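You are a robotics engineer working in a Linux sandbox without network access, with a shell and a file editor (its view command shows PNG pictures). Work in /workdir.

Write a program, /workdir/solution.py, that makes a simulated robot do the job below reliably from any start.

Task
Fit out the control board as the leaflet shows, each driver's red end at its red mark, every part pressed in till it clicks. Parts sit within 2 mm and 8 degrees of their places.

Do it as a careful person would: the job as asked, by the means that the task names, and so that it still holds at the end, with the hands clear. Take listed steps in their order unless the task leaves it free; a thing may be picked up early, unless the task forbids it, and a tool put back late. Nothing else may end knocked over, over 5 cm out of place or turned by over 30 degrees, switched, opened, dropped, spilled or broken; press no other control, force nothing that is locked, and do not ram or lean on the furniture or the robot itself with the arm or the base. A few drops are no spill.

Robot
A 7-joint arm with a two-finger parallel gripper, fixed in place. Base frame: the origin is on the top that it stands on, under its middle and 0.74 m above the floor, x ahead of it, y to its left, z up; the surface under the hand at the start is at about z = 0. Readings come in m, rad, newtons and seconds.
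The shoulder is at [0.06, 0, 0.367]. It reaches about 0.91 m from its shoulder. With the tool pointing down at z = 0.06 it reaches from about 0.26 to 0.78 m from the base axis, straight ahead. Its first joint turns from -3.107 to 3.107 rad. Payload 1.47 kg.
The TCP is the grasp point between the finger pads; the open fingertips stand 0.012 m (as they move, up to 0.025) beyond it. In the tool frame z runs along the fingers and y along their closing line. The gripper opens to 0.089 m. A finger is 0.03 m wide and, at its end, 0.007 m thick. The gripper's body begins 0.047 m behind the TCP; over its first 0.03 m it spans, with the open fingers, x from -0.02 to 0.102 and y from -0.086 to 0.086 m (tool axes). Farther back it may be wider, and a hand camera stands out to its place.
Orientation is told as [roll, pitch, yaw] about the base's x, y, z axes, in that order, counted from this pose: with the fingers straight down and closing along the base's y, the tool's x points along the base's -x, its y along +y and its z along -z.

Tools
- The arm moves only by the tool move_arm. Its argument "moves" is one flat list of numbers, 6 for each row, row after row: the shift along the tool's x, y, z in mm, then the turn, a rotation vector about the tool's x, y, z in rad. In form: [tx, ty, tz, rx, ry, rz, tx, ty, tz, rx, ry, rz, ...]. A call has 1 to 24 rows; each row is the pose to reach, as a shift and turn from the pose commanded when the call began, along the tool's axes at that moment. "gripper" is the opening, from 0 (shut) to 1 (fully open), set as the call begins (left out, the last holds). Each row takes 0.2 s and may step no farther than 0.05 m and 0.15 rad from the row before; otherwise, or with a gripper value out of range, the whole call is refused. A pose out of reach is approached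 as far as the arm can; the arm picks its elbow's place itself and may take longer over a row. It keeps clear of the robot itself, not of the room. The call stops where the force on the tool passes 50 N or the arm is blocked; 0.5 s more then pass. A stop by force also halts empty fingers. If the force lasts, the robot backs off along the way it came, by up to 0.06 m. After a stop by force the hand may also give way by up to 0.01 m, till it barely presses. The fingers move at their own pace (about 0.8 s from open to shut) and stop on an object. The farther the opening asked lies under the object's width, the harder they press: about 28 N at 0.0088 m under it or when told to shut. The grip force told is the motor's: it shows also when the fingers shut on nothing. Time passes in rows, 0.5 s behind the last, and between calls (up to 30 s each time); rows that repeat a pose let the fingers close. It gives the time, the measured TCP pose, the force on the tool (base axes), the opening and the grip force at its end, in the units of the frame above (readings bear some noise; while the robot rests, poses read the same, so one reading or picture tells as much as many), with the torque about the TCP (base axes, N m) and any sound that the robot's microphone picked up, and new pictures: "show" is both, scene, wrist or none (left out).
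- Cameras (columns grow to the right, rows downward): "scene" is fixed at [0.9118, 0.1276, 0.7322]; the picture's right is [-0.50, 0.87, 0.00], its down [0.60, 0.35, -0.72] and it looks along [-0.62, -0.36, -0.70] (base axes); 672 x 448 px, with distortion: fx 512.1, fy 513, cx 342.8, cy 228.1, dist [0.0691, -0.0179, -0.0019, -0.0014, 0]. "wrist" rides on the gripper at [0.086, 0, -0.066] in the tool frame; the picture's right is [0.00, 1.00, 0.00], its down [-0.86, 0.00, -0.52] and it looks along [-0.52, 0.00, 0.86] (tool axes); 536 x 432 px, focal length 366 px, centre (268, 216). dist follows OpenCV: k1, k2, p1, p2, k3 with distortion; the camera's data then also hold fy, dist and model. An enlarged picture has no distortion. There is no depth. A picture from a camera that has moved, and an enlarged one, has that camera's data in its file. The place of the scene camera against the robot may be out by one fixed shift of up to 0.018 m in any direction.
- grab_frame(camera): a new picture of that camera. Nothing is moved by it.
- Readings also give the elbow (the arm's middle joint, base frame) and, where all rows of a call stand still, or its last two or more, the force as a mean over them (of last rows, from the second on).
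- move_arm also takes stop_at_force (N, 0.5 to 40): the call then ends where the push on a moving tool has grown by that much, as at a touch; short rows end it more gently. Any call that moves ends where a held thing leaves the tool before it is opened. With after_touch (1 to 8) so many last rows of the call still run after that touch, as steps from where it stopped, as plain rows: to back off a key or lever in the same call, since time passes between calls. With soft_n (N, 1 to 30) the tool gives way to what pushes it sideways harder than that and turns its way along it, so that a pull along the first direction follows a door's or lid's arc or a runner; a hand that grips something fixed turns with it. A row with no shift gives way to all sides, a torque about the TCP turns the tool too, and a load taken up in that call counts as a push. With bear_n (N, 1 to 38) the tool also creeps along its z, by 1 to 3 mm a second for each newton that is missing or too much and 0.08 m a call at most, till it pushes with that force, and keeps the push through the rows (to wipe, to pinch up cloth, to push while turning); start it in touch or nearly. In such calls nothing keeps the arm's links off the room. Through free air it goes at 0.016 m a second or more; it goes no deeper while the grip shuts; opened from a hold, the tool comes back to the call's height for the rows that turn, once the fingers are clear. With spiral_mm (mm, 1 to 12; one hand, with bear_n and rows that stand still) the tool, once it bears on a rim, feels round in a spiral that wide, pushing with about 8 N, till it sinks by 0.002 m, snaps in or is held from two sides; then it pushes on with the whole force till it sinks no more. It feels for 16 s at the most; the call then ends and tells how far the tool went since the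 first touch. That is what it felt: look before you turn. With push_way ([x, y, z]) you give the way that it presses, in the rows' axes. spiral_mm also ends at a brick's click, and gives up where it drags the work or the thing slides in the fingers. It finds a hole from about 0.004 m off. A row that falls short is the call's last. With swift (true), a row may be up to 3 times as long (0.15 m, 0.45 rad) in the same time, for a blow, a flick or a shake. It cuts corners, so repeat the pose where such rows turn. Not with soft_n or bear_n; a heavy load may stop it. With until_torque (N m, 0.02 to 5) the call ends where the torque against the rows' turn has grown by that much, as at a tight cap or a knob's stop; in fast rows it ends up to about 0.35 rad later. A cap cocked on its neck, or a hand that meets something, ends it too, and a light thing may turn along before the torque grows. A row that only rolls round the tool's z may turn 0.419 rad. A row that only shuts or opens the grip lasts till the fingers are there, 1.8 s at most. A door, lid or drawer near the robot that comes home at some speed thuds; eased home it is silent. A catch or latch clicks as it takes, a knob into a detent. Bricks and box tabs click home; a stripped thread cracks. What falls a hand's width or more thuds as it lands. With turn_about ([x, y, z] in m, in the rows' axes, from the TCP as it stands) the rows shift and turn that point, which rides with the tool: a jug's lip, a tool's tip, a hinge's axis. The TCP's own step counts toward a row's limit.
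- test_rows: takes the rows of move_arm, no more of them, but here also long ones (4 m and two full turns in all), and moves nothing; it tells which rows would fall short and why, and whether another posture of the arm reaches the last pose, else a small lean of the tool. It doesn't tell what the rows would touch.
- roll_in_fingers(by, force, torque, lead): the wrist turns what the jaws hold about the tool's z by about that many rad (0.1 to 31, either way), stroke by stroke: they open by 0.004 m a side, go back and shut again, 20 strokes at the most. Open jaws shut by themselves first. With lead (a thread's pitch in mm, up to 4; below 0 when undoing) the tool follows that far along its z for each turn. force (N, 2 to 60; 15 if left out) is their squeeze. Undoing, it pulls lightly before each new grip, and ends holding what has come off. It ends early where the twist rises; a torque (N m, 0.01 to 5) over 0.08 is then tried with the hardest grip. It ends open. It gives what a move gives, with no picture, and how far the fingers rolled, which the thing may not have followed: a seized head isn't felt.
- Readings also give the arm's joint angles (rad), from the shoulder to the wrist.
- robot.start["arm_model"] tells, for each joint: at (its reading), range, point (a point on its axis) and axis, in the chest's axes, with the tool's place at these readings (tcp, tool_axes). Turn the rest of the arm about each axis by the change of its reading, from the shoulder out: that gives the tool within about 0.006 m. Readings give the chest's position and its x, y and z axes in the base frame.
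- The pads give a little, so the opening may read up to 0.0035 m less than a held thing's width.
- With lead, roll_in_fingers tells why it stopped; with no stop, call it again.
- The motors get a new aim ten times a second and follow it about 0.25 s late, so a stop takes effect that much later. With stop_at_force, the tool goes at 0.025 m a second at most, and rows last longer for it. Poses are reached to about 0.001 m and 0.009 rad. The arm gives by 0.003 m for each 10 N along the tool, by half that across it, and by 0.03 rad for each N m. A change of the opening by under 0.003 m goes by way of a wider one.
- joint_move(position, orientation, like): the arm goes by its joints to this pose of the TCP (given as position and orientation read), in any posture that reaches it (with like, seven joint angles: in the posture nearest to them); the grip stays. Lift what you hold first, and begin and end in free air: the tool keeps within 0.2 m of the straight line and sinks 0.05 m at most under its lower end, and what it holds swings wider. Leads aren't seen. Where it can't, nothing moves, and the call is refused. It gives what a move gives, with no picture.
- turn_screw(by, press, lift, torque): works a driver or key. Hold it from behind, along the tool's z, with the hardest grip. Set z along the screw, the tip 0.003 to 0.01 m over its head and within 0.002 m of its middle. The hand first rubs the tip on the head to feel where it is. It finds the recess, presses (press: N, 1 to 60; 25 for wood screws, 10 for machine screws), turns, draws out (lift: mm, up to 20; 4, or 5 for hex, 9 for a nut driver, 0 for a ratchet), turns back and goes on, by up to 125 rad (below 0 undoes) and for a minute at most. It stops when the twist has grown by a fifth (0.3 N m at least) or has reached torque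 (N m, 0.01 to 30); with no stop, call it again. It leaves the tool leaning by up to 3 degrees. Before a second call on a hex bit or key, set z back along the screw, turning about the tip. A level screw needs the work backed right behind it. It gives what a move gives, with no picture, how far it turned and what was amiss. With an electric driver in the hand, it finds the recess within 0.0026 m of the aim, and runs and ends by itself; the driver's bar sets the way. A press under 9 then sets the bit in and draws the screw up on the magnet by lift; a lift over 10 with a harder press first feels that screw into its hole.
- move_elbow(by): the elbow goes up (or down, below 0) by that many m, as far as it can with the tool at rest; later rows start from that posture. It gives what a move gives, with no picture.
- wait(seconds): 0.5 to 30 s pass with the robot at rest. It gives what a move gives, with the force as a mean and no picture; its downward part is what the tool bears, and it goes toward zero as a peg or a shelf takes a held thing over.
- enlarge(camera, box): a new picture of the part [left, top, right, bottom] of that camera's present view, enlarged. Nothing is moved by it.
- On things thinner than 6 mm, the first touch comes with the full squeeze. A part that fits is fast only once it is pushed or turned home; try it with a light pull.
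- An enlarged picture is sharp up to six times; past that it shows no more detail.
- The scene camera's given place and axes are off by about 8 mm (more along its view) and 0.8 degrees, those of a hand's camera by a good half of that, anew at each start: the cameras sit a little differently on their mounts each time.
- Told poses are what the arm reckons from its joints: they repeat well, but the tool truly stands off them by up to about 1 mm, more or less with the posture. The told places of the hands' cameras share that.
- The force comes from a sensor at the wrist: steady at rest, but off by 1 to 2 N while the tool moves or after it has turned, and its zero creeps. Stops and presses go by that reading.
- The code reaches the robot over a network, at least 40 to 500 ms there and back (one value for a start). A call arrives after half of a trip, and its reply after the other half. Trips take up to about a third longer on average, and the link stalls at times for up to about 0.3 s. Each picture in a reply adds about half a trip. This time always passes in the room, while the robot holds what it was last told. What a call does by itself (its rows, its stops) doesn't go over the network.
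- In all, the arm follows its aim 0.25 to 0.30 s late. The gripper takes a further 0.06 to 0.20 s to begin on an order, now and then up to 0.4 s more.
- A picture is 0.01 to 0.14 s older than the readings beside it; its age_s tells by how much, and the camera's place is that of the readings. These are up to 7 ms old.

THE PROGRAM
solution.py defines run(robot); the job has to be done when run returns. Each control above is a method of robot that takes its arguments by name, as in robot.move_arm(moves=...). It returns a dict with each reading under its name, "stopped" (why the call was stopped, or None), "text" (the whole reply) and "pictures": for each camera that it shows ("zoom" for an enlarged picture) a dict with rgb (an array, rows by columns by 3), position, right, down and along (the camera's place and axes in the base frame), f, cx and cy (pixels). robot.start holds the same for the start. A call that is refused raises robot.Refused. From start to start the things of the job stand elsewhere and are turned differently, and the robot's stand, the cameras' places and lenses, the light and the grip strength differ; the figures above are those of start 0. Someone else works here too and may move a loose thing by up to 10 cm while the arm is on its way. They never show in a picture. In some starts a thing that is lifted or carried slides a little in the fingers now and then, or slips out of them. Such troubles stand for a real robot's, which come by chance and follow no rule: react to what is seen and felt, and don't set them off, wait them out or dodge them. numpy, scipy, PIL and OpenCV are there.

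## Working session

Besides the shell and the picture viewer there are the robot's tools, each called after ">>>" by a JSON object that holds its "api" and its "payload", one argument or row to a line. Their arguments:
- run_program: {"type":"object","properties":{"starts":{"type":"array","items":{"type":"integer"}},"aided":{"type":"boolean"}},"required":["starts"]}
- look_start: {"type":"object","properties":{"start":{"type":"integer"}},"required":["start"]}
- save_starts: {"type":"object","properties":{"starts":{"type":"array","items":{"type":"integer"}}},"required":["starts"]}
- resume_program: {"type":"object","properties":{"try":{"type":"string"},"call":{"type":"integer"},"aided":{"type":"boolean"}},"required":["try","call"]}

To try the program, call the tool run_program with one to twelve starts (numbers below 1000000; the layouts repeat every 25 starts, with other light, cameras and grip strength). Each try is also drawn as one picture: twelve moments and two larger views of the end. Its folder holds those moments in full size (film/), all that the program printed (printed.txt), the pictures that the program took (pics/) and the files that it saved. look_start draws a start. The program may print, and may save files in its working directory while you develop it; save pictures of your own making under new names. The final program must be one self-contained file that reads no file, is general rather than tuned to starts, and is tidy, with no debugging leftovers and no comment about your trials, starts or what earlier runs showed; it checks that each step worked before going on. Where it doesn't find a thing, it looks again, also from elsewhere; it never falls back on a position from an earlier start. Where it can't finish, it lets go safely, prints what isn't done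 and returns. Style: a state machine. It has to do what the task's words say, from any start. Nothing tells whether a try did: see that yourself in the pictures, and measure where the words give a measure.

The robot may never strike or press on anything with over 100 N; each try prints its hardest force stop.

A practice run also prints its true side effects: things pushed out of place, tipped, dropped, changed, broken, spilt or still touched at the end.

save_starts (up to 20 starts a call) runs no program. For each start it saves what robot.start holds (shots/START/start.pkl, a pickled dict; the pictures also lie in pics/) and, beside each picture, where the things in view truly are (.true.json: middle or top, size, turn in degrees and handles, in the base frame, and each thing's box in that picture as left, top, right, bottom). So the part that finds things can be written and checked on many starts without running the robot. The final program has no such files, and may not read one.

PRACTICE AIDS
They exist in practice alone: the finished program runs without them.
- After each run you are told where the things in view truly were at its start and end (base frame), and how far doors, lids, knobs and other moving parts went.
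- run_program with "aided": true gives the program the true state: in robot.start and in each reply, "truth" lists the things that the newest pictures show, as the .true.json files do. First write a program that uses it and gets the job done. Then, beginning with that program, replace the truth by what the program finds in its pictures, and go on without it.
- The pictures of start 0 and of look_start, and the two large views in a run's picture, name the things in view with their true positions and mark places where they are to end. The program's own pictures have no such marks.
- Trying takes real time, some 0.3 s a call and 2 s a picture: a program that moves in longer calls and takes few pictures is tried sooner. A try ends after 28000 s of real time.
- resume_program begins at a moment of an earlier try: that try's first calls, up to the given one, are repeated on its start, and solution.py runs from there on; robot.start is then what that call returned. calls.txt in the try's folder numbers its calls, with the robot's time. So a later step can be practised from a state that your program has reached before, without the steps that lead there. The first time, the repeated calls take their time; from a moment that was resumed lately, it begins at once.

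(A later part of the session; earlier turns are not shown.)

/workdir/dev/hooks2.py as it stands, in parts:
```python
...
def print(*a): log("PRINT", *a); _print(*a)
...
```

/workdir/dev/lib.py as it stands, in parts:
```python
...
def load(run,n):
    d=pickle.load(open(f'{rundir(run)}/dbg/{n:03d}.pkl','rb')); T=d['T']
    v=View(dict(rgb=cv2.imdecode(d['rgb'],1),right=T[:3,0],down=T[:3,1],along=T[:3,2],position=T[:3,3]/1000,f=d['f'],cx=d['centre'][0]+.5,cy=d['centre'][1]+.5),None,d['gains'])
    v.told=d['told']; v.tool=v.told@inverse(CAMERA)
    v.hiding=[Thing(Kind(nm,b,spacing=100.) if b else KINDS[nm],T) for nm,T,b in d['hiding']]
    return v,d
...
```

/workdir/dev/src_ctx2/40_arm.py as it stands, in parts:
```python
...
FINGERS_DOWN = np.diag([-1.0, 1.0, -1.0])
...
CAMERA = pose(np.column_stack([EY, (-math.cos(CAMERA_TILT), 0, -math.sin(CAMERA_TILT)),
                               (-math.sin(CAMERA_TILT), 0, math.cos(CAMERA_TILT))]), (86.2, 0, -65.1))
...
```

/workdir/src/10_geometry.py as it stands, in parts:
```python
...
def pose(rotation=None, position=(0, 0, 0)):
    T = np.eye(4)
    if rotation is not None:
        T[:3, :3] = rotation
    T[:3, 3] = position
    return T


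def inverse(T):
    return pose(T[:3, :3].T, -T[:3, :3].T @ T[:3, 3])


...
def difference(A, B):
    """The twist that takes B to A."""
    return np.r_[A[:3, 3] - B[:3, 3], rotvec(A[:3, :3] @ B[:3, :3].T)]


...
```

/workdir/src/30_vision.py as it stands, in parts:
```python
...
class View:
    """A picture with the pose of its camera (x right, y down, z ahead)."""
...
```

```bash
cd /workdir && grep -v "footprints\|boardfit" runs/013_start1/log.txt | sed -n '/CHOOSE/,$p' | cut -c1-420
```

```text
   75 == CHOOSE 
   75 == INSPECT X
   75    fingers 88.9 -> 88.8 F [-0.5  0.   0.3]
   79   #28 id axis driver mid [346.8 219.2  11.5] yaw -26 tilt 0 q 0.89 s 0.88 (free 0.89 0.89 low -0.4) rest d 172 1.3s
   80 #29 scan: loose 12 racks 4 strays 11
   80 == PLAN X
   81   plan axis driver w11.0 slant 0>0 final True to [288.66 130.57  18.89] grip [-1.62  0.   30.92] 1.7s
   81 == REACH X
   83    fingers 18.0 -> 18.0 F [-1.4  0.   0.6]
   86   #30 refit [-0.33 -0.54 -0.26 | 0.4 -0.1 -0.0] q 0.94 s 0.90 sd [0.06 0.13 0.25]
   86 == GRASP X
   88   #31 refit [0.08 0.46 -0.32 | 0.0 -0.1 0.0] q 0.93 s 0.89 sd [0.07 0.15 0.19]
   89    fingers 0.0 -> 11.2 F [-0.1  0.   0.3]
   91 == BRING X
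   91   #32 refit [-0.46 0.69 -0.41 | -0.2 -0.1 0.6] q 0.89 s 0.82 sd [0.12 0.25 0.29]
   91   grip True [-2.6   0.83 31.32] change [-0.38 0.90 0.26 | 0.1 0.0 -0.6] w 11.2
   93   #33 refit [-0.12 0.19 -0.34 | -0.1 0.0 -0.1] q 0.84 s 0.76 sd [0.2  0.2  0.29]
   93   grip True [-2.59  0.85 31.33] change [0.01 0.02 0.01 | -0.1 -0.0 0.1] w 11.2
   93 == ALIGN X
   95   #34 refit [-0.49 0.13 0.20 | -0.0 -0.1 -0.0] q 0.84 s 0.76 sd [0.21 0.21 0.3 ]
   95   grip True [-2.8   0.86 31.51] change [-0.21 0.01 0.18 | 0.0 -0.1 0.0] w 11.2
   97   #35 board here [-0.70 -0.12 0.53 | -0.0 0.2 -0.0]
   97   OFFSET [0.04 0.18 11.92 | 0.4 -0.0 0.0] tool-aim [0.24 -0.16 0.37 | 0.3 -0.0 0.0]
   98   #36 refit [0.28 -0.31 0.00 | -0.0 0.3 -0.3] q 0.86 s 0.83 sd [0.17 0.21 0.26]
   98   grip True [-2.72  0.19 31.49] change [0.08 -0.67 -0.02 | -0.3 0.2 0.3] w 10.8
   99   #37 board here [-0.33 -0.08 0.25 | -0.1 0.1 -0.1]
   99   OFFSET [0.58 -0.19 5.07 | -0.4 0.4 -0.2] tool-aim [-0.33 -0.36 0.37 | 0.1 0.2 0.1]
  101   #38 refit [-0.54 -0.07 0.12 | -0.0 0.2 -0.2] q 0.85 s 0.82 sd [0.18 0.21 0.27]
  101   grip True [-2.67  0.14 31.46] change [0.06 -0.05 -0.03 | -0.2 0.2 0.2] w 10.8
  102   #39 board here [-0.58 -0.12 0.35 | -0.1 0.1 -0.1]
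  102   OFFSET [0.03 -0.16 1.58 | -0.1 0.0 -0.0] tool-aim [-0.27 -0.20 0.46 | 0.0 -0.1 0.2]
  103   #40 refit [-0.55 0.05 0.02 | -0.0 0.0 -0.1] q 0.86 s 0.81 sd [0.19 0.21 0.27]
  103   grip True [-2.62  0.11 31.42] change [0.05 -0.03 -0.04 | -0.1 0.0 0.1] w 10.8
  104   #41 board here [-0.52 -0.08 0.26 | -0.1 0.1 -0.1]
  104   OFFSET [0.05 -0.27 1.61 | -0.1 0.1 -0.1] tool-aim [-0.31 -0.39 0.65 | -0.1 -0.0 0.2]
  105   #42 refit [-0.53 -0.30 -0.11 | -0.0 -0.1 0.0] q 0.86 s 0.82 sd [0.18 0.21 0.27]
  105   grip True [-2.66  0.13 31.45] change [-0.04 0.02 0.03 | 0.0 -0.1 -0.0] w 10.8
  106   #43 board here [-0.57 -0.04 0.08 | -0.1 0.1 -0.1]
  106   OFFSET [-0.03 0.13 0.98 | -0.1 0.0 -0.1] tool-aim [-0.09 0.21 0.06 | -0.1 0.1 0.0]
  108    ! tool [287.  129.2  50.5] F [ 1.4  0.4 -3.1] time_s: 132.1 wrist_torque: [0.06, 0.0, 0.01] heard: snap stopped in row 15: the force on the tool changed by as much as was asked; the commanded pose now lies on the row's line, as far along as the tool got
  109 press 3 False down 7.04 [ 1.4  0.4 -3.1] "time_s: 132.1\nposition: [0.287, 0.1292, 0.0505]\norientation: [-0.009, -0.001, 0.78]\nft_force: [1.4, 0.4, -3.1]\nwrist_torque: [0.06, 0.0, 0.01]\ngripper_width: 0.0108\ngripper_force: 27.7\njoint angles: [0.595, 0.223, -0.017, 2.944, 0.171, -0.028, 2.768]\nelbow: [0.1571, 0.064, 0.6411]\njoints allow a turn about the tool's z of: [1.047, -6.283]\nchest position: [-0.0
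  109   #44 refit [-0.14 -0.08 0.02 | 0.0 -0.2 0.0] q 0.85 s 0.80 sd [0.28 0.3  0.28]
  109   grip True [-2.66  0.07 31.41] change [0.00 -0.06 -0.04 | -0.0 -0.1 -0.1] w 10.8
  110   #45 board here [-0.34 -0.21 0.32 | 0.0 0.1 -0.1]
  110   OFFSET [0.01 0.79 -6.23 | 0.0 0.1 -0.0] tool-aim [0.11 0.11 0.01 | 0.0 0.2 0.0]
  112    ! tool [287.  129.2  50.5] F [ 0.2 -0.6  0.7] time_s: 135.1 wrist_torque: [0.05, 0.01, 0.0] stopped in row 7: the force on the tool changed by as much as was asked; the commanded pose now lies on the row's line, as far along as the tool got
  112 press 6 False down 7.04 [ 0.2 -0.6  0.7] "time_s: 135.1\nposition: [0.287, 0.1292, 0.0505]\norientation: [-0.011, -0.001, 0.78]\nft_force: [0.2, -0.6, 0.7]\nwrist_torque: [0.05, 0.01, 0.0]\ngripper_width: 0.0108\ngripper_force: 27.9\njoint angles: [0.597, 0.223, -0.019, 2.943, 0.173, -0.028, 2.766]\nelbow: [0.156, 0.0639, 0.6411]\njoints allow a turn about the tool's z of: [1.047, -6.283]\nchest position: [-0.0
  112   #46 refit [-0.22 -0.12 -0.01 | -0.1 0.0 -0.0] q 0.85 s 0.79 sd [0.29 0.31 0.28]
  112   grip True [-2.61 -0.03 31.38] change [0.05 -0.10 -0.03 | 0.0 0.0 -0.0] w 10.8
  113   #47 board here [-0.37 -0.24 0.29 | 0.0 0.1 -0.1]
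  113   OFFSET [0.11 0.73 -6.20 | -0.0 0.0 -0.0] tool-aim [0.11 0.11 0.01 | -0.1 0.1 0.0]
  115    ! tool [287.  129.2  50.5] F [ 0.  -0.4 -0.4] time_s: 138.2 wrist_torque: [0.04, -0.01, 0.0] stopped in row 7: the force on the tool changed by as much as was asked; the commanded pose now lies on the row's line, as far along as the tool got
  115 press 10 False down 7.04 [ 0.  -0.4 -0.4] "time_s: 138.2\nposition: [0.287, 0.1292, 0.0505]\norientation: [-0.011, -0.001, 0.78]\nft_force: [0.0, -0.4, -0.4]\nwrist_torque: [0.04, -0.01, 0.0]\ngripper_width: 0.0108\ngripper_force: 27.9\njoint angles: [0.599, 0.223, -0.021, 2.943, 0.176, -0.028, 2.765]\nelbow: [0.156, 0.0639, 0.6411]\njoints allow a turn about the tool's z of: [1.047, -6.283]\nchest position: [-
  116   #48 refit [-0.26 -0.06 -0.03 | -0.0 -0.0 -0.1] q 0.84 s 0.79 sd [0.31 0.33 0.28]
  116   grip True [-2.58 -0.02 31.35] change [0.03 0.00 -0.03 | 0.0 -0.0 0.0] w 10.8
  117   #49 board here [-0.38 -0.25 0.28 | 0.0 0.1 -0.1]
  117   OFFSET [0.12 0.70 -6.18 | -0.0 0.0 -0.0] tool-aim [0.11 0.11 0.01 | -0.1 0.1 0.0]
  118    ! tool [287.  129.2  50.5] F [ 0.6 -0.1 -0.3] time_s: 141.8 wrist_torque: [0.06, 0.0, -0.03] stopped in row 10: the force on the tool changed by as much as was asked; the commanded pose now lies on the row's line, as far along as the tool got
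  118 press 15 False down 7.04 [ 0.6 -0.1 -0.3] "time_s: 141.8\nposition: [0.287, 0.1292, 0.0505]\norientation: [-0.008, -0.002, 0.779]\nft_force: [0.6, -0.1, -0.3]\nwrist_torque: [0.06, 0.0, -0.03]\ngripper_width: 0.0108\ngripper_force: 27.7\njoint angles: [0.592, 0.223, -0.016, 2.943, 0.18, -0.026, 2.761]\nelbow: [0.1571, 0.0639, 0.6408]\njoints allow a turn about the tool's z of: [1.047, -6.283]\nchest position: [
  119   #50 refit [-0.20 0.02 -0.08 | 0.1 -0.2 -0.0] q 0.86 s 0.84 sd [0.27 0.29 0.27]
  119   grip True [-2.63  0.09 31.35] change [-0.05 0.11 0.01 | -0.0 -0.3 -0.0] w 10.8
  120   #51 board here [-0.33 -0.21 0.28 | 0.0 0.1 -0.1]
  120   OFFSET [0.01 0.75 -6.19 | 0.3 0.1 -0.1] tool-aim [0.11 0.11 0.01 | 0.1 0.2 -0.0]
  122    ! tool [287.1 129.2  50.5] F [-0.1 -0.1  0.6] time_s: 146.2 wrist_torque: [0.08, 0.04, -0.03] stopped in row 13: the force on the tool changed by as much as was asked; the commanded pose now lies on the row's line, as far along as the tool got
  122 press 20 False down 7.04 [-0.1 -0.1  0.6] "time_s: 146.2\nposition: [0.2871, 0.1292, 0.0505]\norientation: [-0.008, -0.002, 0.779]\nft_force: [-0.1, -0.1, 0.6]\nwrist_torque: [0.08, 0.04, -0.03]\ngripper_width: 0.0108\ngripper_force: 28.4\njoint angles: [0.593, 0.223, -0.014, 2.943, 0.185, -0.026, 2.758]\nelbow: [0.1571, 0.0639, 0.6408]\njoints allow a turn about the tool's z of: [1.047, -6.283]\nchest position
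  123   #52 refit [-0.27 -0.04 -0.09 | -0.1 -0.0 -0.1] q 0.85 s 0.83 sd [0.32 0.33 0.27]
  123   grip True [-2.66  0.11 31.37] change [-0.04 0.02 0.01 | -0.0 -0.1 0.0] w 10.8
  124   #53 board here [-0.36 -0.18 0.30 | 0.1 0.0 -0.1]
  124   OFFSET [0.01 0.78 -6.23 | 0.3 0.1 -0.1] tool-aim [0.21 0.11 0.01 | 0.1 0.2 -0.0]
  128    ! tool [287.1 129.2  50.5] F [-0.1  0.1  0.5] time_s: 151.0 wrist_torque: [0.08, 0.03, -0.01] stopped in row 16: the force on the tool changed by as much as was asked; the commanded pose now lies on the row's line, as far along as the tool got
  128 press 25 False down 7.04 [-0.1  0.1  0.5] "time_s: 151.0\nposition: [0.2871, 0.1292, 0.0505]\norientation: [-0.008, -0.002, 0.779]\nft_force: [-0.1, 0.1, 0.5]\nwrist_torque: [0.08, 0.03, -0.01]\ngripper_width: 0.0108\ngripper_force: 28.4\njoint angles: [0.595, 0.223, -0.014, 2.943, 0.192, -0.026, 2.752]\nelbow: [0.156, 0.0639, 0.6411]\njoints allow a turn about the tool's z of: [1.047, -6.283]\nchest position: 
  128   #54 refit [-0.28 -0.06 -0.10 | -0.1 -0.0 -0.1] q 0.86 s 0.83 sd [0.29 0.31 0.28]
  128   grip True [-2.69  0.14 31.37] change [-0.02 0.03 0.01 | -0.1 -0.1 0.0] w 10.8
  130   #55 board here [-0.37 -0.18 0.28 | 0.1 0.1 -0.1]
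  130   OFFSET [-0.01 0.80 -6.23 | 0.4 0.2 -0.1] tool-aim [0.21 0.11 0.01 | 0.1 0.2 -0.0]
  130 unloaded [-0.1 -0.1 -0.4]
  131    fingers 18.0 -> 18.0 F [ 0.   0.  -0.1]
  133   #56 refit [-0.43 0.10 0.79 | 0.4 -0.2 -0.4] q 0.92 s 0.88 sd [0.12 0.12 0.3 ]
  134   #57 board here [-0.66 -0.13 0.26 | -0.2 0.2 -0.0]
  134 SEATED [-0.02 0.32 0.43 | 0.7 0.2 -0.4]
  134 == CHOOSE X
  134 == INSPECT Y
  135    fingers 50.0 -> 50.0 F [ 0.1  0.  -0.1]
  139   #58 id stick mid [259.7 259.2  24.6] yaw 134 tilt 3 q 0.75 s 0.72 (free 0.75 0.72 low 2.4) FREE d 162 2.0s
  142   #59 id extruder driver mid [161.1 274.7  11.5] yaw -89 tilt 0 q 0.91 s 0.88 (free 0.92 0.90 low -0.6) rest d 184 2.4s
  144   #60 id extruder driver mid [286.1 324.   11.5] yaw -148 tilt 0 q 0.91 s 0.87 (free 0.92 0.90 low -1.0) rest d 203 2.7s
  147   #61 id axis driver mid [223.2 295.   20.4] yaw -47 tilt 0 q 0.89 s 0.89 (free 0.91 0.92 low 8.1) rest d 171 2.1s
  147 #62 scan: loose 11 racks 4 strays 11
  147 == PLAN Y
  147   plan axis driver w13.9 slant 0>0 final True to [309.06 109.95  18.92] grip [ 0.   -1.62 30.98] 0.7s
  147 == REACH Y
  149    fingers 20.9 -> 20.8 F [-0.4  0.1  0.1]
  151   #63 refit [0.13 0.28 -0.23 | 0.0 0.5 0.1] q 0.91 s 0.89 sd [0.11 0.12 0.27]
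  151 == GRASP Y
  153   #64 refit [-0.18 -0.11 -0.19 | 0.3 0.0 -0.1] q 0.87 s 0.88 sd [0.15 0.15 0.21]
  155    fingers 0.0 -> 14.0 F [0.  0.2 0.2]
  156 == BRING Y
  157   #65 refit [0.03 -0.28 -0.65 | -0.2 -0.3 0.0] q 0.80 s 0.82 sd [0.17 0.15 0.25]
  157   grip True [-0.42 -1.57 30.84] change [-0.07 0.35 0.02 | 0.0 0.2 -0.0] w 14.0
  160   #66 refit [-0.08 0.01 -0.51 | -0.1 0.0 0.0] q 0.79 s 0.80 sd [0.19 0.17 0.29]
  160   grip True [-0.44 -1.58 30.83] change [-0.02 -0.00 -0.00 | -0.0 -0.1 0.0] w 14.0
  160 == ALIGN Y
  162   #67 refit [-0.26 -0.28 -0.67 | -0.4 -0.5 0.1] q 0.66 s 0.77 sd [0.2  0.16 0.33]
  162   grip True [-0.64 -1.55 31.16] change [-0.20 0.02 0.33 | 0.1 0.5 -0.1] w 14.0
  163   #68 board here [-0.29 -0.34 -0.10 | -0.1 -0.0 0.0]
  163   OFFSET [-0.03 -0.16 11.58 | -0.0 -0.8 0.1] tool-aim [-0.10 -0.01 0.14 | -0.2 -0.1 -0.0]
  165   #69 refit [0.02 0.10 -0.03 | -0.0 0.0 0.0] q 0.62 s 0.77 sd [0.21 0.17 0.34]
  165   grip True [-0.7  -1.54 31.22] change [-0.07 0.02 0.05 | -0.0 -0.1 -0.0] w 14.0
  167   #70 board here [-0.18 -0.08 0.18 | -0.1 -0.0 -0.0]
  167   OFFSET [-0.24 0.63 4.70 | -0.1 0.3 0.1] tool-aim [0.18 0.28 -0.18 | -0.1 0.1 0.0]
  169   #71 refit [0.12 -0.12 -0.02 | 0.1 0.1 -0.1] q 0.67 s 0.77 sd [0.21 0.17 0.32]
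  169   grip True [-0.76 -1.55 31.23] change [-0.06 -0.01 0.02 | -0.0 -0.3 0.1] w 14.0
  170   #72 board here [-0.25 -0.25 0.15 | -0.0 -0.0 0.0]
  170   OFFSET [-0.10 -0.42 1.88 | -0.0 0.1 -0.1] tool-aim [-0.48 0.00 0.22 | -0.3 0.1 0.1]
  172   #73 refit [0.16 0.06 -0.13 | -0.4 -0.3 0.0] q 0.67 s 0.77 sd [0.2  0.16 0.32]
  172   grip True [-0.75 -1.54 31.29] change [0.01 0.01 0.06 | -0.0 0.4 -0.0] w 14.0
  173   #74 board here [-0.41 -0.17 0.07 | -0.0 -0.0 0.0]
  173   OFFSET [-0.02 -0.44 0.83 | -0.1 -0.2 -0.0] tool-aim [-0.79 -0.34 -0.29 | -0.2 0.1 0.0]
  175   #75 refit [0.35 0.31 -0.00 | 0.2 0.3 -0.1] q 0.66 s 0.77 sd [0.21 0.17 0.32]
  175   grip True [-0.76 -1.54 31.23] change [-0.01 -0.00 -0.06 | -0.0 -0.4 0.0] w 14.0
  176   #76 board here [-0.41 0.01 -0.03 | -0.1 -0.1 -0.0]
  176   OFFSET [0.52 0.30 2.00 | 0.2 0.7 -0.0] tool-aim [-0.58 -0.71 -0.06 | 0.1 0.1 0.1]
  180    ! tool [308.5 108.5  51.4] F [-0.3  0.2  1.5] time_s: 198.0 wrist_torque: [0.0, -0.02, 0.0] stopped in row 16: the force on the tool changed by as much as was asked; the commanded pose now lies on the row's line, as far along as the tool got
  180 press 3 False down 6.86 [-0.3  0.2  1.5] "time_s: 198.0\nposition: [0.3085, 0.1085, 0.0514]\norientation: [0.004, -0.009, 2.357]\nft_force: [-0.3, 0.2, 1.5]\nwrist_torque: [0.0, -0.02, 0.0]\ngripper_width: 0.014\ngripper_force: 28.6\njoint angles: [0.442, 0.227, 0.016, 2.904, 0.192, 0.016, 1.052]\nelbow: [0.1659, 0.051, 0.6409]\njoints allow a turn about the tool's z of: [2.793, -5.236]\nchest position: [-0.000
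  180   #77 refit [0.21 -0.13 -0.17 | 0.1 -0.0 -0.2] q 0.76 s 0.73 sd [0.21 0.17 0.3 ]
  180   grip True [-0.86 -1.55 31.33] change [-0.10 -0.01 0.09 | 0.1 -0.2 0.1] w 14.0
  182   #78 board here [-0.30 -0.18 0.05 | -0.1 -0.0 -0.0]
  182   OFFSET [-0.09 0.39 -5.07 | 0.4 0.9 -0.2] tool-aim [-0.48 -0.01 -0.01 | 0.1 0.2 0.1]
  184    ! tool [308.4 108.5  50.5] F [ 0.5  1.  -1.9] time_s: 200.7 wrist_torque: [-0.02, 0.03, 0.0] heard: snap stopped in row 5: the force on the tool changed by as much as was asked; the commanded pose now lies on the row's line, as far along as the tool got
  184 press 6 False down 7.76 [ 0.5  1.  -1.9] "time_s: 200.7\nposition: [0.3084, 0.1085, 0.0505]\norientation: [0.005, -0.009, 2.357]\nft_force: [0.5, 1.0, -1.9]\nwrist_torque: [-0.02, 0.03, 0.0]\ngripper_width: 0.014\ngripper_force: 28.4\njoint angles: [0.443, 0.234, 0.016, 2.902, 0.192, 0.014, 1.052]\nelbow: [0.167, 0.0519, 0.6401]\njoints allow a turn about the tool's z of: [2.793, -5.236]\nchest position: [-0.00
  185   #79 refit [-0.20 0.34 -0.69 | -0.8 0.0 0.0] q 0.73 s 0.65 sd [0.21 0.19 0.29]
  185   grip True [-1.17 -1.36 31.79] change [-0.31 0.19 0.47 | -0.6 0.4 -0.0] w 14.0
  186   #80 board here [-0.37 0.07 0.04 | -0.0 -0.0 -0.0]
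  186   OFFSET [-0.66 0.22 -6.57 | -0.3 0.5 -0.1] tool-aim [-0.58 -0.01 0.02 | 0.1 0.2 0.1]
  188    ! tool [308.4 108.5  50.5] F [ 0.1  0.7 -0.2] time_s: 204.1 wrist_torque: [-0.04, 0.04, 0.01] stopped in row 8: the force on the tool changed by as much as was asked; the commanded pose now lies on the row's line, as far along as the tool got
  188 press 10 False down 7.76 [ 0.1  0.7 -0.2] "time_s: 204.1\nposition: [0.3084, 0.1085, 0.0505]\norientation: [0.005, -0.009, 2.357]\nft_force: [0.1, 0.7, -0.2]\nwrist_torque: [-0.04, 0.04, 0.01]\ngripper_width: 0.014\ngripper_force: 28.0\njoint angles: [0.443, 0.234, 0.016, 2.902, 0.194, 0.014, 1.051]\nelbow: [0.167, 0.0519, 0.6401]\njoints allow a turn about the tool's z of: [2.793, -5.236]\nchest position: [-0.
  189   #81 refit [0.46 0.22 0.21 | 0.8 0.2 0.0] q 0.78 s 0.72 sd [0.22 0.19 0.3 ]
  189   grip True [-0.93 -1.54 31.35] change [0.24 -0.18 -0.44 | 0.5 -0.9 -0.1] w 14.0
  190   #82 board here [-0.37 0.05 0.04 | -0.0 -0.0 -0.0]
  190   OFFSET [-0.42 0.42 -6.13 | 0.1 1.3 -0.0] tool-aim [-0.58 -0.01 0.02 | 0.1 0.2 0.1]
  193    ! tool [308.4 108.5  50.5] F [-0.7  0.1  0.7] time_s: 207.9 wrist_torque: [0.01, 0.03, 0.0] stopped in row 11: the force on the tool changed by as much as was asked; the commanded pose now lies on the row's line, as far along as the tool got
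  193 press 15 False down 7.76 [-0.7  0.1  0.7] "time_s: 207.9\nposition: [0.3084, 0.1085, 0.0505]\norientation: [0.005, -0.009, 2.357]\nft_force: [-0.7, 0.1, 0.7]\nwrist_torque: [0.01, 0.03, 0.0]\ngripper_width: 0.014\ngripper_force: 28.1\njoint angles: [0.443, 0.234, 0.016, 2.902, 0.195, 0.012, 1.051]\nelbow: [0.167, 0.0519, 0.6401]\njoints allow a turn about the tool's z of: [2.793, -5.236]\nchest position: [-0.00
  194   #83 refit [0.13 0.28 -0.14 | -0.1 -0.0 -0.1] q 0.78 s 0.73 sd [0.22 0.19 0.29]
  194   grip True [-0.92 -1.54 31.33] change [0.01 0.00 -0.01 | -0.0 -0.1 0.1] w 14.0
  195   #84 board here [-0.43 0.08 0.11 | -0.0 -0.0 -0.0]
  195   OFFSET [-0.40 0.43 -6.11 | 0.1 1.4 -0.1] tool-aim [-0.58 -0.01 0.02 | 0.1 0.2 0.1]
  198    ! tool [308.4 108.5  50.5] F [-0.5  0.1  1.5] time_s: 212.3 wrist_torque: [-0.02, 0.02, 0.0] stopped in row 13: the force on the tool changed by as much as was asked; the commanded pose now lies on the row's line, as far along as the tool got
  198 press 20 False down 7.76 [-0.5  0.1  1.5] "time_s: 212.3\nposition: [0.3084, 0.1085, 0.0505]\norientation: [0.004, -0.009, 2.357]\nft_force: [-0.5, 0.1, 1.5]\nwrist_torque: [-0.02, 0.02, 0.0]\ngripper_width: 0.014\ngripper_force: 27.5\njoint angles: [0.443, 0.234, 0.017, 2.902, 0.197, 0.012, 1.047]\nelbow: [0.167, 0.0519, 0.6401]\njoints allow a turn about the tool's z of: [2.793, -5.236]\nchest position: [-0.0
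  199   #85 refit [0.12 0.19 -0.15 | -0.1 -0.1 -0.1] q 0.77 s 0.72 sd [0.22 0.19 0.3 ]
  199   grip True [-0.93 -1.54 31.32] change [-0.01 0.00 -0.01 | -0.0 -0.0 0.0] w 14.0
  200   #86 board here [-0.42 -0.01 0.11 | -0.0 -0.0 -0.0]
  200   OFFSET [-0.40 0.44 -6.10 | 0.1 1.4 -0.2] tool-aim [-0.58 -0.01 0.02 | 0.1 0.2 0.1]
  204    ! tool [308.4 108.5  50.5] F [-0.5 -0.1  1.7] time_s: 217.3 wrist_torque: [0.0, 0.03, 0.0] stopped in row 17: the force on the tool changed by as much as was asked; the commanded pose now lies on the row's line, as far along as the tool got
  204 press 25 False down 7.76 [-0.5 -0.1  1.7] "time_s: 217.3\nposition: [0.3084, 0.1085, 0.0505]\norientation: [0.004, -0.009, 2.357]\nft_force: [-0.5, -0.1, 1.7]\nwrist_torque: [0.0, 0.03, 0.0]\ngripper_width: 0.014\ngripper_force: 27.9\njoint angles: [0.443, 0.234, 0.017, 2.904, 0.201, 0.01, 1.045]\nelbow: [0.167, 0.0519, 0.6401]\njoints allow a turn about the tool's z of: [2.793, -5.236]\nchest position: [-0.000
  204   #87 refit [0.12 0.19 -0.28 | -0.2 -0.0 -0.1] q 0.78 s 0.73 sd [0.22 0.19 0.3 ]
  204   grip True [-0.95 -1.5  31.33] change [-0.02 0.04 0.01 | -0.2 0.0 -0.0] w 14.0
  206   #88 board here [-0.40 -0.01 0.04 | -0.0 -0.1 -0.0]
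  206   OFFSET [-0.43 0.41 -6.15 | -0.0 1.4 -0.2] tool-aim [-0.58 -0.01 0.02 | 0.1 0.2 0.1]
  207 unloaded [-0.1  0.   0.1]
  207    fingers 20.9 -> 20.8 F [ 0.  -0.1  0.1]
  209   #89 refit [0.34 -0.01 0.75 | 0.2 0.5 0.1] q 0.83 s 0.84 sd [0.13 0.12 0.29]
  210   #90 board here [-0.12 -0.10 -0.08 | -0.2 0.0 0.0]
  210 SEATED [0.27 0.58 0.76 | -0.1 0.6 0.1]
  210 == CHOOSE Y
  210 == INSPECT Z
  211    fingers 50.0 -> 50.0 F [-0.1 -0.1 -0.1]
  218   #91 id STRAY axis driver mid [ -6.  365.4   8.5] yaw -23 tilt 15 q 0.40 s 0.13 (free 0.40 0.13 low -5.7) FREE d 260 4.3s
  221   #92 id axis driver mid [116.2 389.9  11.5] yaw 112 tilt 0 q 0.83 s 0.85 (free 0.83 0.84 low -0.8) rest d 173 2.6s
  221 #93 scan: loose 10 racks 4 strays 13
  221 == PLAN Z
  222   plan axis driver w13.9 slant 0>0 final True to [329.45  89.34  18.95] grip [ 0.   -1.62 30.98] 0.4s
  222 == REACH Z
  223    fingers 20.9 -> 20.8 F [-0.1 -0.1  0.1]
  226   #94 refit [-0.23 0.19 -0.26 | -0.5 -0.3 0.2] q 0.90 s 0.87 sd [0.06 0.12 0.23]
  226 == GRASP Z
  228   #95 refit [-0.28 0.27 -0.03 | -0.3 -0.2 -0.1] q 0.87 s 0.87 sd [0.07 0.14 0.18]
  230    fingers 0.0 -> 14.0 F [0.  0.1 0.1]
  232 == BRING Z
  232   #96 refit [0.30 0.50 0.04 | 0.1 0.1 -0.4] q 0.80 s 0.82 sd [0.1  0.19 0.26]
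  232   grip True [-0.46 -1.52 30.97] change [-0.13 0.37 -0.02 | 0.0 0.2 0.4] w 14.0
  236   #97 refit [0.09 0.14 -0.36 | -0.1 -0.4 -0.1] q 0.74 s 0.80 sd [0.18 0.15 0.3 ]
  236   grip True [-0.59 -1.49 31.14] change [-0.13 0.03 0.17 | 0.1 0.3 0.2] w 14.0
  236 == ALIGN Z
  239   #98 refit [0.27 0.19 -0.32 | -0.2 -0.2 0.1] q 0.65 s 0.80 sd [0.19 0.15 0.31]
  239   grip True [-0.7  -1.48 31.27] change [-0.11 0.01 0.13 | 0.0 0.1 -0.1] w 14.0
  240   #99 board here [-0.22 0.17 0.02 | -0.0 -0.0 0.0]
  240   OFFSET [0.00 -0.05 11.44 | -0.2 -0.2 0.2] tool-aim [-0.68 -0.07 -0.39 | -0.1 0.2 0.1]
  243   #100 refit [0.17 0.16 0.12 | 0.3 0.3 -0.0] q 0.63 s 0.80 sd [0.2  0.17 0.31]
  243   grip True [-0.56 -1.5  31.01] change [0.14 -0.02 -0.26 | -0.0 -0.5 0.0] w 14.0
  244   #101 board here [-0.24 0.12 0.15 | -0.0 -0.0 -0.0]
  244   OFFSET [0.29 0.41 5.36 | 0.3 0.3 -0.3] tool-aim [-0.01 0.01 -0.04 | -0.1 -0.2 -0.1]
  246   #102 refit [0.11 -0.01 -0.23 | -0.2 -0.2 -0.1] q 0.68 s 0.80 sd [0.21 0.17 0.31]
  246   grip True [-0.48 -1.52 30.94] change [0.08 -0.02 -0.07 | 0.0 0.1 0.1] w 14.0
  248   #103 board here [-0.16 0.12 -0.06 | -0.1 -0.0 0.0]
  248   OFFSET [0.22 -0.07 1.68 | -0.1 0.2 0.1] tool-aim [0.29 -0.03 0.01 | 0.0 0.1 0.1]
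  249   #104 refit [0.16 0.03 -0.27 | -0.1 -0.0 -0.0] q 0.67 s 0.80 sd [0.21 0.17 0.31]
  249   grip True [-0.46 -1.52 30.91] change [0.01 -0.00 -0.03 | 0.0 -0.0 0.0] w 14.0
  251   #105 board here [-0.16 0.13 -0.11 | -0.1 -0.0 0.0]
  251   OFFSET [0.25 -0.09 1.65 | -0.0 0.3 0.1] tool-aim [0.41 -0.28 0.19 | 0.1 0.3 0.2]
  252   #106 refit [-0.02 -0.01 -0.16 | -0.2 -0.1 0.1] q 0.67 s 0.80 sd [0.2  0.16 0.32]
  252   grip True [-0.55 -1.51 31.03] change [-0.08 0.01 0.12 | -0.0 0.1 -0.1] w 14.0
  253   #107 board here [-0.30 0.08 0.24 | -0.1 -0.0 0.0]
  253   OFFSET [-0.71 -0.15 1.53 | -0.1 -0.4 0.1] tool-aim [-0.25 0.10 0.44 | -0.1 0.1 0.2]
  257    ! tool [328.7  88.6  50.2] F [ 1.5 -0.2 -2.8] time_s: 267.9 wrist_torque: [0.05, -0.01, 0.0] heard: snap stopped in row 15: the force on the tool changed by as much as was asked; the commanded pose now lies on the row's line, as far along as the tool got
  257 press 3 False down 7.26 [ 1.5 -0.2 -2.8] "time_s: 267.9\nposition: [0.3287, 0.0886, 0.0502]\norientation: [0.003, 0.007, 2.361]\nft_force: [1.5, -0.2, -2.8]\nwrist_torque: [0.05, -0.01, 0.0]\ngripper_width: 0.014\ngripper_force: 28.3\njoint angles: [0.37, 0.248, -0.037, 2.875, 0.021, 0.019, 1.093]\nelbow: [0.175, 0.043, 0.6382]\njoints allow a turn about the tool's z of: [2.793, -5.061]\nchest position: [-0.000
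  257   #108 refit [0.06 0.11 -0.21 | 0.5 0.4 0.1] q 0.78 s 0.74 sd [0.23 0.2  0.32]
  257   grip True [-0.77 -1.53 31.13] change [-0.22 -0.02 0.10 | 0.2 -0.8 -0.0] w 14.0
  259   #109 board here [-0.06 0.08 -0.11 | -0.1 0.0 0.0]
  259   OFFSET [-0.29 0.46 -5.97 | 0.1 0.5 0.2] tool-aim [0.75 0.10 -0.01 | 0.0 0.2 0.2]
  261    ! tool [328.8  88.6  50.2] F [ 0.2 -0.5  0.2] time_s: 271.1 wrist_torque: [0.04, 0.05, 0.01] stopped in row 7: the force on the tool changed by as much as was asked; the commanded pose now lies on the row's line, as far along as the tool got
  261 press 6 False down 7.26 [ 0.2 -0.5  0.2] "time_s: 271.1\nposition: [0.3288, 0.0886, 0.0502]\norientation: [0.003, 0.007, 2.361]\nft_force: [0.2, -0.5, 0.2]\nwrist_torque: [0.04, 0.05, 0.01]\ngripper_width: 0.014\ngripper_force: 27.9\njoint angles: [0.37, 0.248, -0.037, 2.875, 0.023, 0.019, 1.091]\nelbow: [0.175, 0.043, 0.6382]\njoints allow a turn about the tool's z of: [2.793, -5.061]\nchest position: [-0.0001
  262   #110 refit [0.13 -0.02 -0.17 | -0.1 -0.1 0.1] q 0.79 s 0.75 sd [0.22 0.19 0.3 ]
  262   grip True [-0.83 -1.53 31.21] change [-0.07 0.00 0.08 | 0.0 -0.0 -0.0] w 14.0
  263   #111 board here [0.01 0.08 -0.10 | -0.1 -0.0 0.0]
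  263   OFFSET [-0.34 0.47 -6.06 | 0.1 0.5 0.2] tool-aim [0.85 0.10 -0.01 | 0.0 0.2 0.2]
  265    ! tool [328.8  88.6  50.2] F [ 0.5 -0.3 -0.4] time_s: 274.2 wrist_torque: [0.02, 0.02, 0.0] stopped in row 7: the force on the tool changed by as much as was asked; the commanded pose now lies on the row's line, as far along as the tool got
  265 press 10 False down 7.26 [ 0.5 -0.3 -0.4] "time_s: 274.2\nposition: [0.3288, 0.0886, 0.0502]\norientation: [0.003, 0.007, 2.361]\nft_force: [0.5, -0.3, -0.4]\nwrist_torque: [0.02, 0.02, 0.0]\ngripper_width: 0.014\ngripper_force: 27.8\njoint angles: [0.37, 0.248, -0.037, 2.875, 0.023, 0.019, 1.091]\nelbow: [0.175, 0.043, 0.6382]\njoints allow a turn about the tool's z of: [2.793, -5.061]\nchest position: [-0.000
  266   #112 refit [0.12 -0.02 -0.17 | -0.0 0.1 -0.0] q 0.78 s 0.73 sd [0.22 0.19 0.3 ]
  266   grip True [-0.92 -1.52 31.28] change [-0.09 0.01 0.07 | -0.0 -0.2 0.1] w 14.0
  267   #113 board here [0.02 0.08 -0.13 | -0.1 -0.0 0.0]
  267   OFFSET [-0.41 0.45 -6.12 | 0.1 0.7 0.1] tool-aim [0.85 0.10 -0.01 | 0.0 0.2 0.2]
  269    ! tool [328.8  88.5  50.2] F [ 0.2 -0.3  0.1] time_s: 278.1 wrist_torque: [0.04, 0.04, -0.02] stopped in row 11: the force on the tool changed by as much as was asked; the commanded pose now lies on the row's line, as far along as the tool got
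  269 press 15 False down 7.26 [ 0.2 -0.3  0.1] "time_s: 278.1\nposition: [0.3288, 0.0885, 0.0502]\norientation: [0.003, 0.007, 2.361]\nft_force: [0.2, -0.3, 0.1]\nwrist_torque: [0.04, 0.04, -0.02]\ngripper_width: 0.014\ngripper_force: 27.8\njoint angles: [0.37, 0.248, -0.037, 2.875, 0.024, 0.019, 1.091]\nelbow: [0.175, 0.043, 0.6382]\njoints allow a turn about the tool's z of: [2.793, -5.061]\nchest position: [-0.00
  270   #114 refit [0.18 0.02 -0.06 | -0.1 -0.1 0.1] q 0.78 s 0.74 sd [0.21 0.19 0.3 ]
  270   grip True [-0.83 -1.53 31.25] change [0.08 -0.01 -0.03 | 0.0 0.0 -0.1] w 14.0
  272   #115 board here [-0.07 0.14 -0.13 | -0.1 -0.0 0.0]
  272   OFFSET [-0.32 0.46 -6.07 | 0.1 0.7 0.2] tool-aim [0.85 -0.00 -0.01 | 0.0 0.2 0.2]
  274    ! tool [328.8  88.5  50.2] F [ 0.6 -0.2  0.2] time_s: 282.4 wrist_torque: [0.01, 0.02, -0.01] stopped in row 14: the force on the tool changed by as much as was asked; the commanded pose now lies on the row's line, as far along as the tool got
  274 press 20 False down 7.26 [ 0.6 -0.2  0.2] "time_s: 282.4\nposition: [0.3288, 0.0885, 0.0502]\norientation: [0.005, 0.007, 2.361]\nft_force: [0.6, -0.2, 0.2]\nwrist_torque: [0.01, 0.02, -0.01]\ngripper_width: 0.014\ngripper_force: 27.8\njoint angles: [0.374, 0.248, -0.038, 2.875, 0.026, 0.021, 1.089]\nelbow: [0.175, 0.043, 0.6382]\njoints allow a turn about the tool's z of: [2.793, -5.061]\nchest position: [-0.0
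  275   #116 refit [0.20 0.03 -0.08 | 0.1 0.1 -0.1] q 0.78 s 0.74 sd [0.21 0.19 0.31]
  275   grip True [-0.83 -1.52 31.23] change [0.01 0.01 -0.02 | -0.0 -0.3 0.1] w 14.0
  276   #117 board here [-0.04 0.08 -0.13 | -0.1 -0.0 0.0]
  276   OFFSET [-0.29 0.44 -6.07 | 0.0 1.0 0.1] tool-aim [0.85 -0.00 -0.01 | -0.1 0.3 0.2]
  280    ! tool [328.7  88.5  50.2] F [ 0.  -0.3  0.8] time_s: 287.5 wrist_torque: [-0.01, 0.01, -0.02] stopped in row 17: the force on the tool changed by as much as was asked; the commanded pose now lies on the row's line, as far along as the tool got
  280 press 25 False down 7.26 [ 0.  -0.3  0.8] "time_s: 287.5\nposition: [0.3287, 0.0885, 0.0502]\norientation: [0.003, 0.01, 2.36]\nft_force: [0.0, -0.3, 0.8]\nwrist_torque: [-0.01, 0.01, -0.02]\ngripper_width: 0.014\ngripper_force: 28.0\njoint angles: [0.382, 0.248, -0.045, 2.876, 0.028, 0.016, 1.091]\nelbow: [0.1751, 0.044, 0.6381]\njoints allow a turn about the tool's z of: [2.793, -5.061]\nchest position: [-0.0
  280   #118 refit [0.09 -0.01 0.01 | 0.1 0.1 0.2] q 0.80 s 0.76 sd [0.21 0.18 0.3 ]
  280   grip True [-0.79 -1.54 31.16] change [0.03 -0.02 -0.07 | 0.0 -0.3 -0.2] w 14.0
  282   #119 board here [-0.19 0.02 -0.06 | -0.0 -0.1 0.0]
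  282   OFFSET [-0.25 0.47 -6.01 | 0.1 1.1 0.2] tool-aim [0.75 -0.00 -0.01 | -0.1 0.0 0.2]
  283 unloaded [ 1.6 -1.7  0.2]
  284    fingers 20.9 -> 20.8 F [0.  0.1 0.2]
  285   #120 refit [0.32 -0.12 1.00 | 0.1 0.5 0.3] q 0.84 s 0.83 sd [0.13 0.13 0.3 ]
  287   #121 board here [-0.17 -0.16 0.12 | -0.1 -0.0 0.0]
  287 SEATED [0.26 0.41 0.61 | -0.2 0.5 0.3]
```

View /workdir/runs/013_start1/film.png

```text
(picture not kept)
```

```bash
cd /workdir && cat dev/lib.py | head -30 && python3 - <<'E'
exec(open('/workdir/dev/lib.py').read())
import pickle
np.set_printoptions(precision=2,suppress=True)
for s in range(0,30,3):
    st=pickle.load(open(f'shots/{s}/start.pkl','rb'))
    R = Rotation.from_euler("xyz", st["orientation"]).as_matrix() @ FINGERS_DOWN
    tool = pose(R, 1000 * np.array(st["position"]))
    v=View(st['pictures']['wrist'])
    print(s, difference(inverse(tool)@v.told, CAMERA)*[1,1,1,1000,1000,1000], v.f, v.centre, v.width)
print(st.keys())
E
tail -5 runs/013_start1/calls.txt | cut -c1-300
```

```text
import glob,pickle,time,sys,os,json
for _f in sorted(glob.glob('/workdir/src/*.py')): exec(compile(open(_f).read(),_f,'exec'))
np.set_printoptions(precision=2,suppress=True,linewidth=170)
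KINDS={k.name:k for k in PART_KINDS+(BOARD,RACK,LEAFLET,STAND)}
def rundir(r): return glob.glob('/workdir/runs/%03d*'%int(r))[0]
def load(run,n):
    d=pickle.load(open(f'{rundir(run)}/dbg/{n:03d}.pkl','rb')); T=d['T']
    v=View(dict(rgb=cv2.imdecode(d['rgb'],1),right=T[:3,0],down=T[:3,1],along=T[:3,2],position=T[:3,3]/1000,f=d['f'],cx=d['centre'][0]+.5,cy=d['centre'][1]+.5),None,d['gains'])
    v.told=d['told']; v.tool=v.told@inverse(CAMERA)
    v.hiding=[Thing(Kind(nm,b,spacing=100.) if b else KINDS[nm],T) for nm,T,b in d['hiding']]
    return v,d
def draw(view,items,k=1,C=0,text=''):
    im=np.ascontiguousarray((255*np.clip(view.rgb*(view.gains/255),0,1)**.75).astype('u1'))
    if k!=1: im=cv2.resize(im,None,fx=k,fy=k,interpolation=cv2.INTER_CUBIC)
    for shape,T in items:
        e=Edges(shape,T,view,5000)
        for p in (view.project(apply(T,e.points))+.5)*k-.5: cv2.circle(im,tuple(int(round(v*16)) for v in p),10,(255,0,255),-1,cv2.LINE_AA,4)
    out=np.zeros((432*k,536*k,3),'u1'); im=im[:432*k,:536*k]; out[:im.shape[0],:im.shape[1]]=im
    if C: out=out[(216-C//2)*k:(216+C//2)*k,(268-C//2)*k:(268+C//2)*k].copy()
    cv2.putText(out,text,(3,14),0,0.5,(255,255,0),1); return out
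def sheet(ims,cols,name='tmp/a.png',sc=1):
    ims=list(ims)
    while len(ims)%cols: ims.append(0*ims[0])
    im=np.vstack([np.hstack(ims[i:i+cols]) for i in range(0,len(ims),cols)])[:,:,::-1]
    cv2.imwrite(name,im if sc==1 else cv2.resize(im,None,fx=sc,fy=sc,interpolation=cv2.INTER_AREA))
def fitdims(build,P0,views,Ts,reaches=(1,.7,.5,.35,.25,.25),sig=1.0,zsig=1.5,spacing=0.7,priors=None):
    """fit named dims of a boxes() builder to views, each with own pose"""
    keys=list(P0); p0=np.array([P0[k] for k in keys],float); p=p0.copy(); Ts=list(Ts); T0=list(Ts); n=len(p)
    mk=lambda p:build(type('o',(),dict(zip(keys,p))))
    for reach in reaches:
0 [-0.2   0.8   0.3   0.75  1.69  3.48] 365.5 [267.5 215.5] 536
3 [ 0.   -0.1  -0.    0.14  1.47  0.43] 365.5 [267.5 215.5] 536
6 [ 0.23 -0.03  0.27 -0.38  0.77  0.14] 365.5 [267.5 215.5] 536
9 [ 0.4   0.1  -0.3  -0.13 -0.5   0.23] 365.5 [267.5 215.5] 536
12 [ 0.3  -0.27 -0.2  -0.01 -0.42 -0.51] 365.5 [267.5 215.5] 536
15 [-0.43 -0.3  -0.07 -0.59  0.56  1.72] 365.5 [267.5 215.5] 536
18 [ 0.   -0.5   0.5   0.09  0.44  0.62] 365.5 [267.5 215.5] 536
21 [ 0.2  -0.8  -0.1   0.08 -0.14  1.42] 365.5 [267.5 215.5] 536
24 [ 0.5  -0.5  -0.2  -1.05 -0.14 -0.85] 365.5 [267.5 215.5] 536
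27 [ 1.2  -0.1   0.2  -0.39  1.92  2.92] 365.5 [267.5 215.5] 536
dict_keys(['stopped', 'text', 'time_s', 'position', 'orientation', 'ft_force', 'wrist_torque', 'gripper_width', 'gripper_force', 'joint angles', 'elbow', 'chest position', 'chest axes', 'pictures', 'arm_model'])
249 290.8 s move_arm
250 292.7 s move_arm
251 292.8 s enlarge
252 293.2 s enlarge
253 293.4 s enlarge
```

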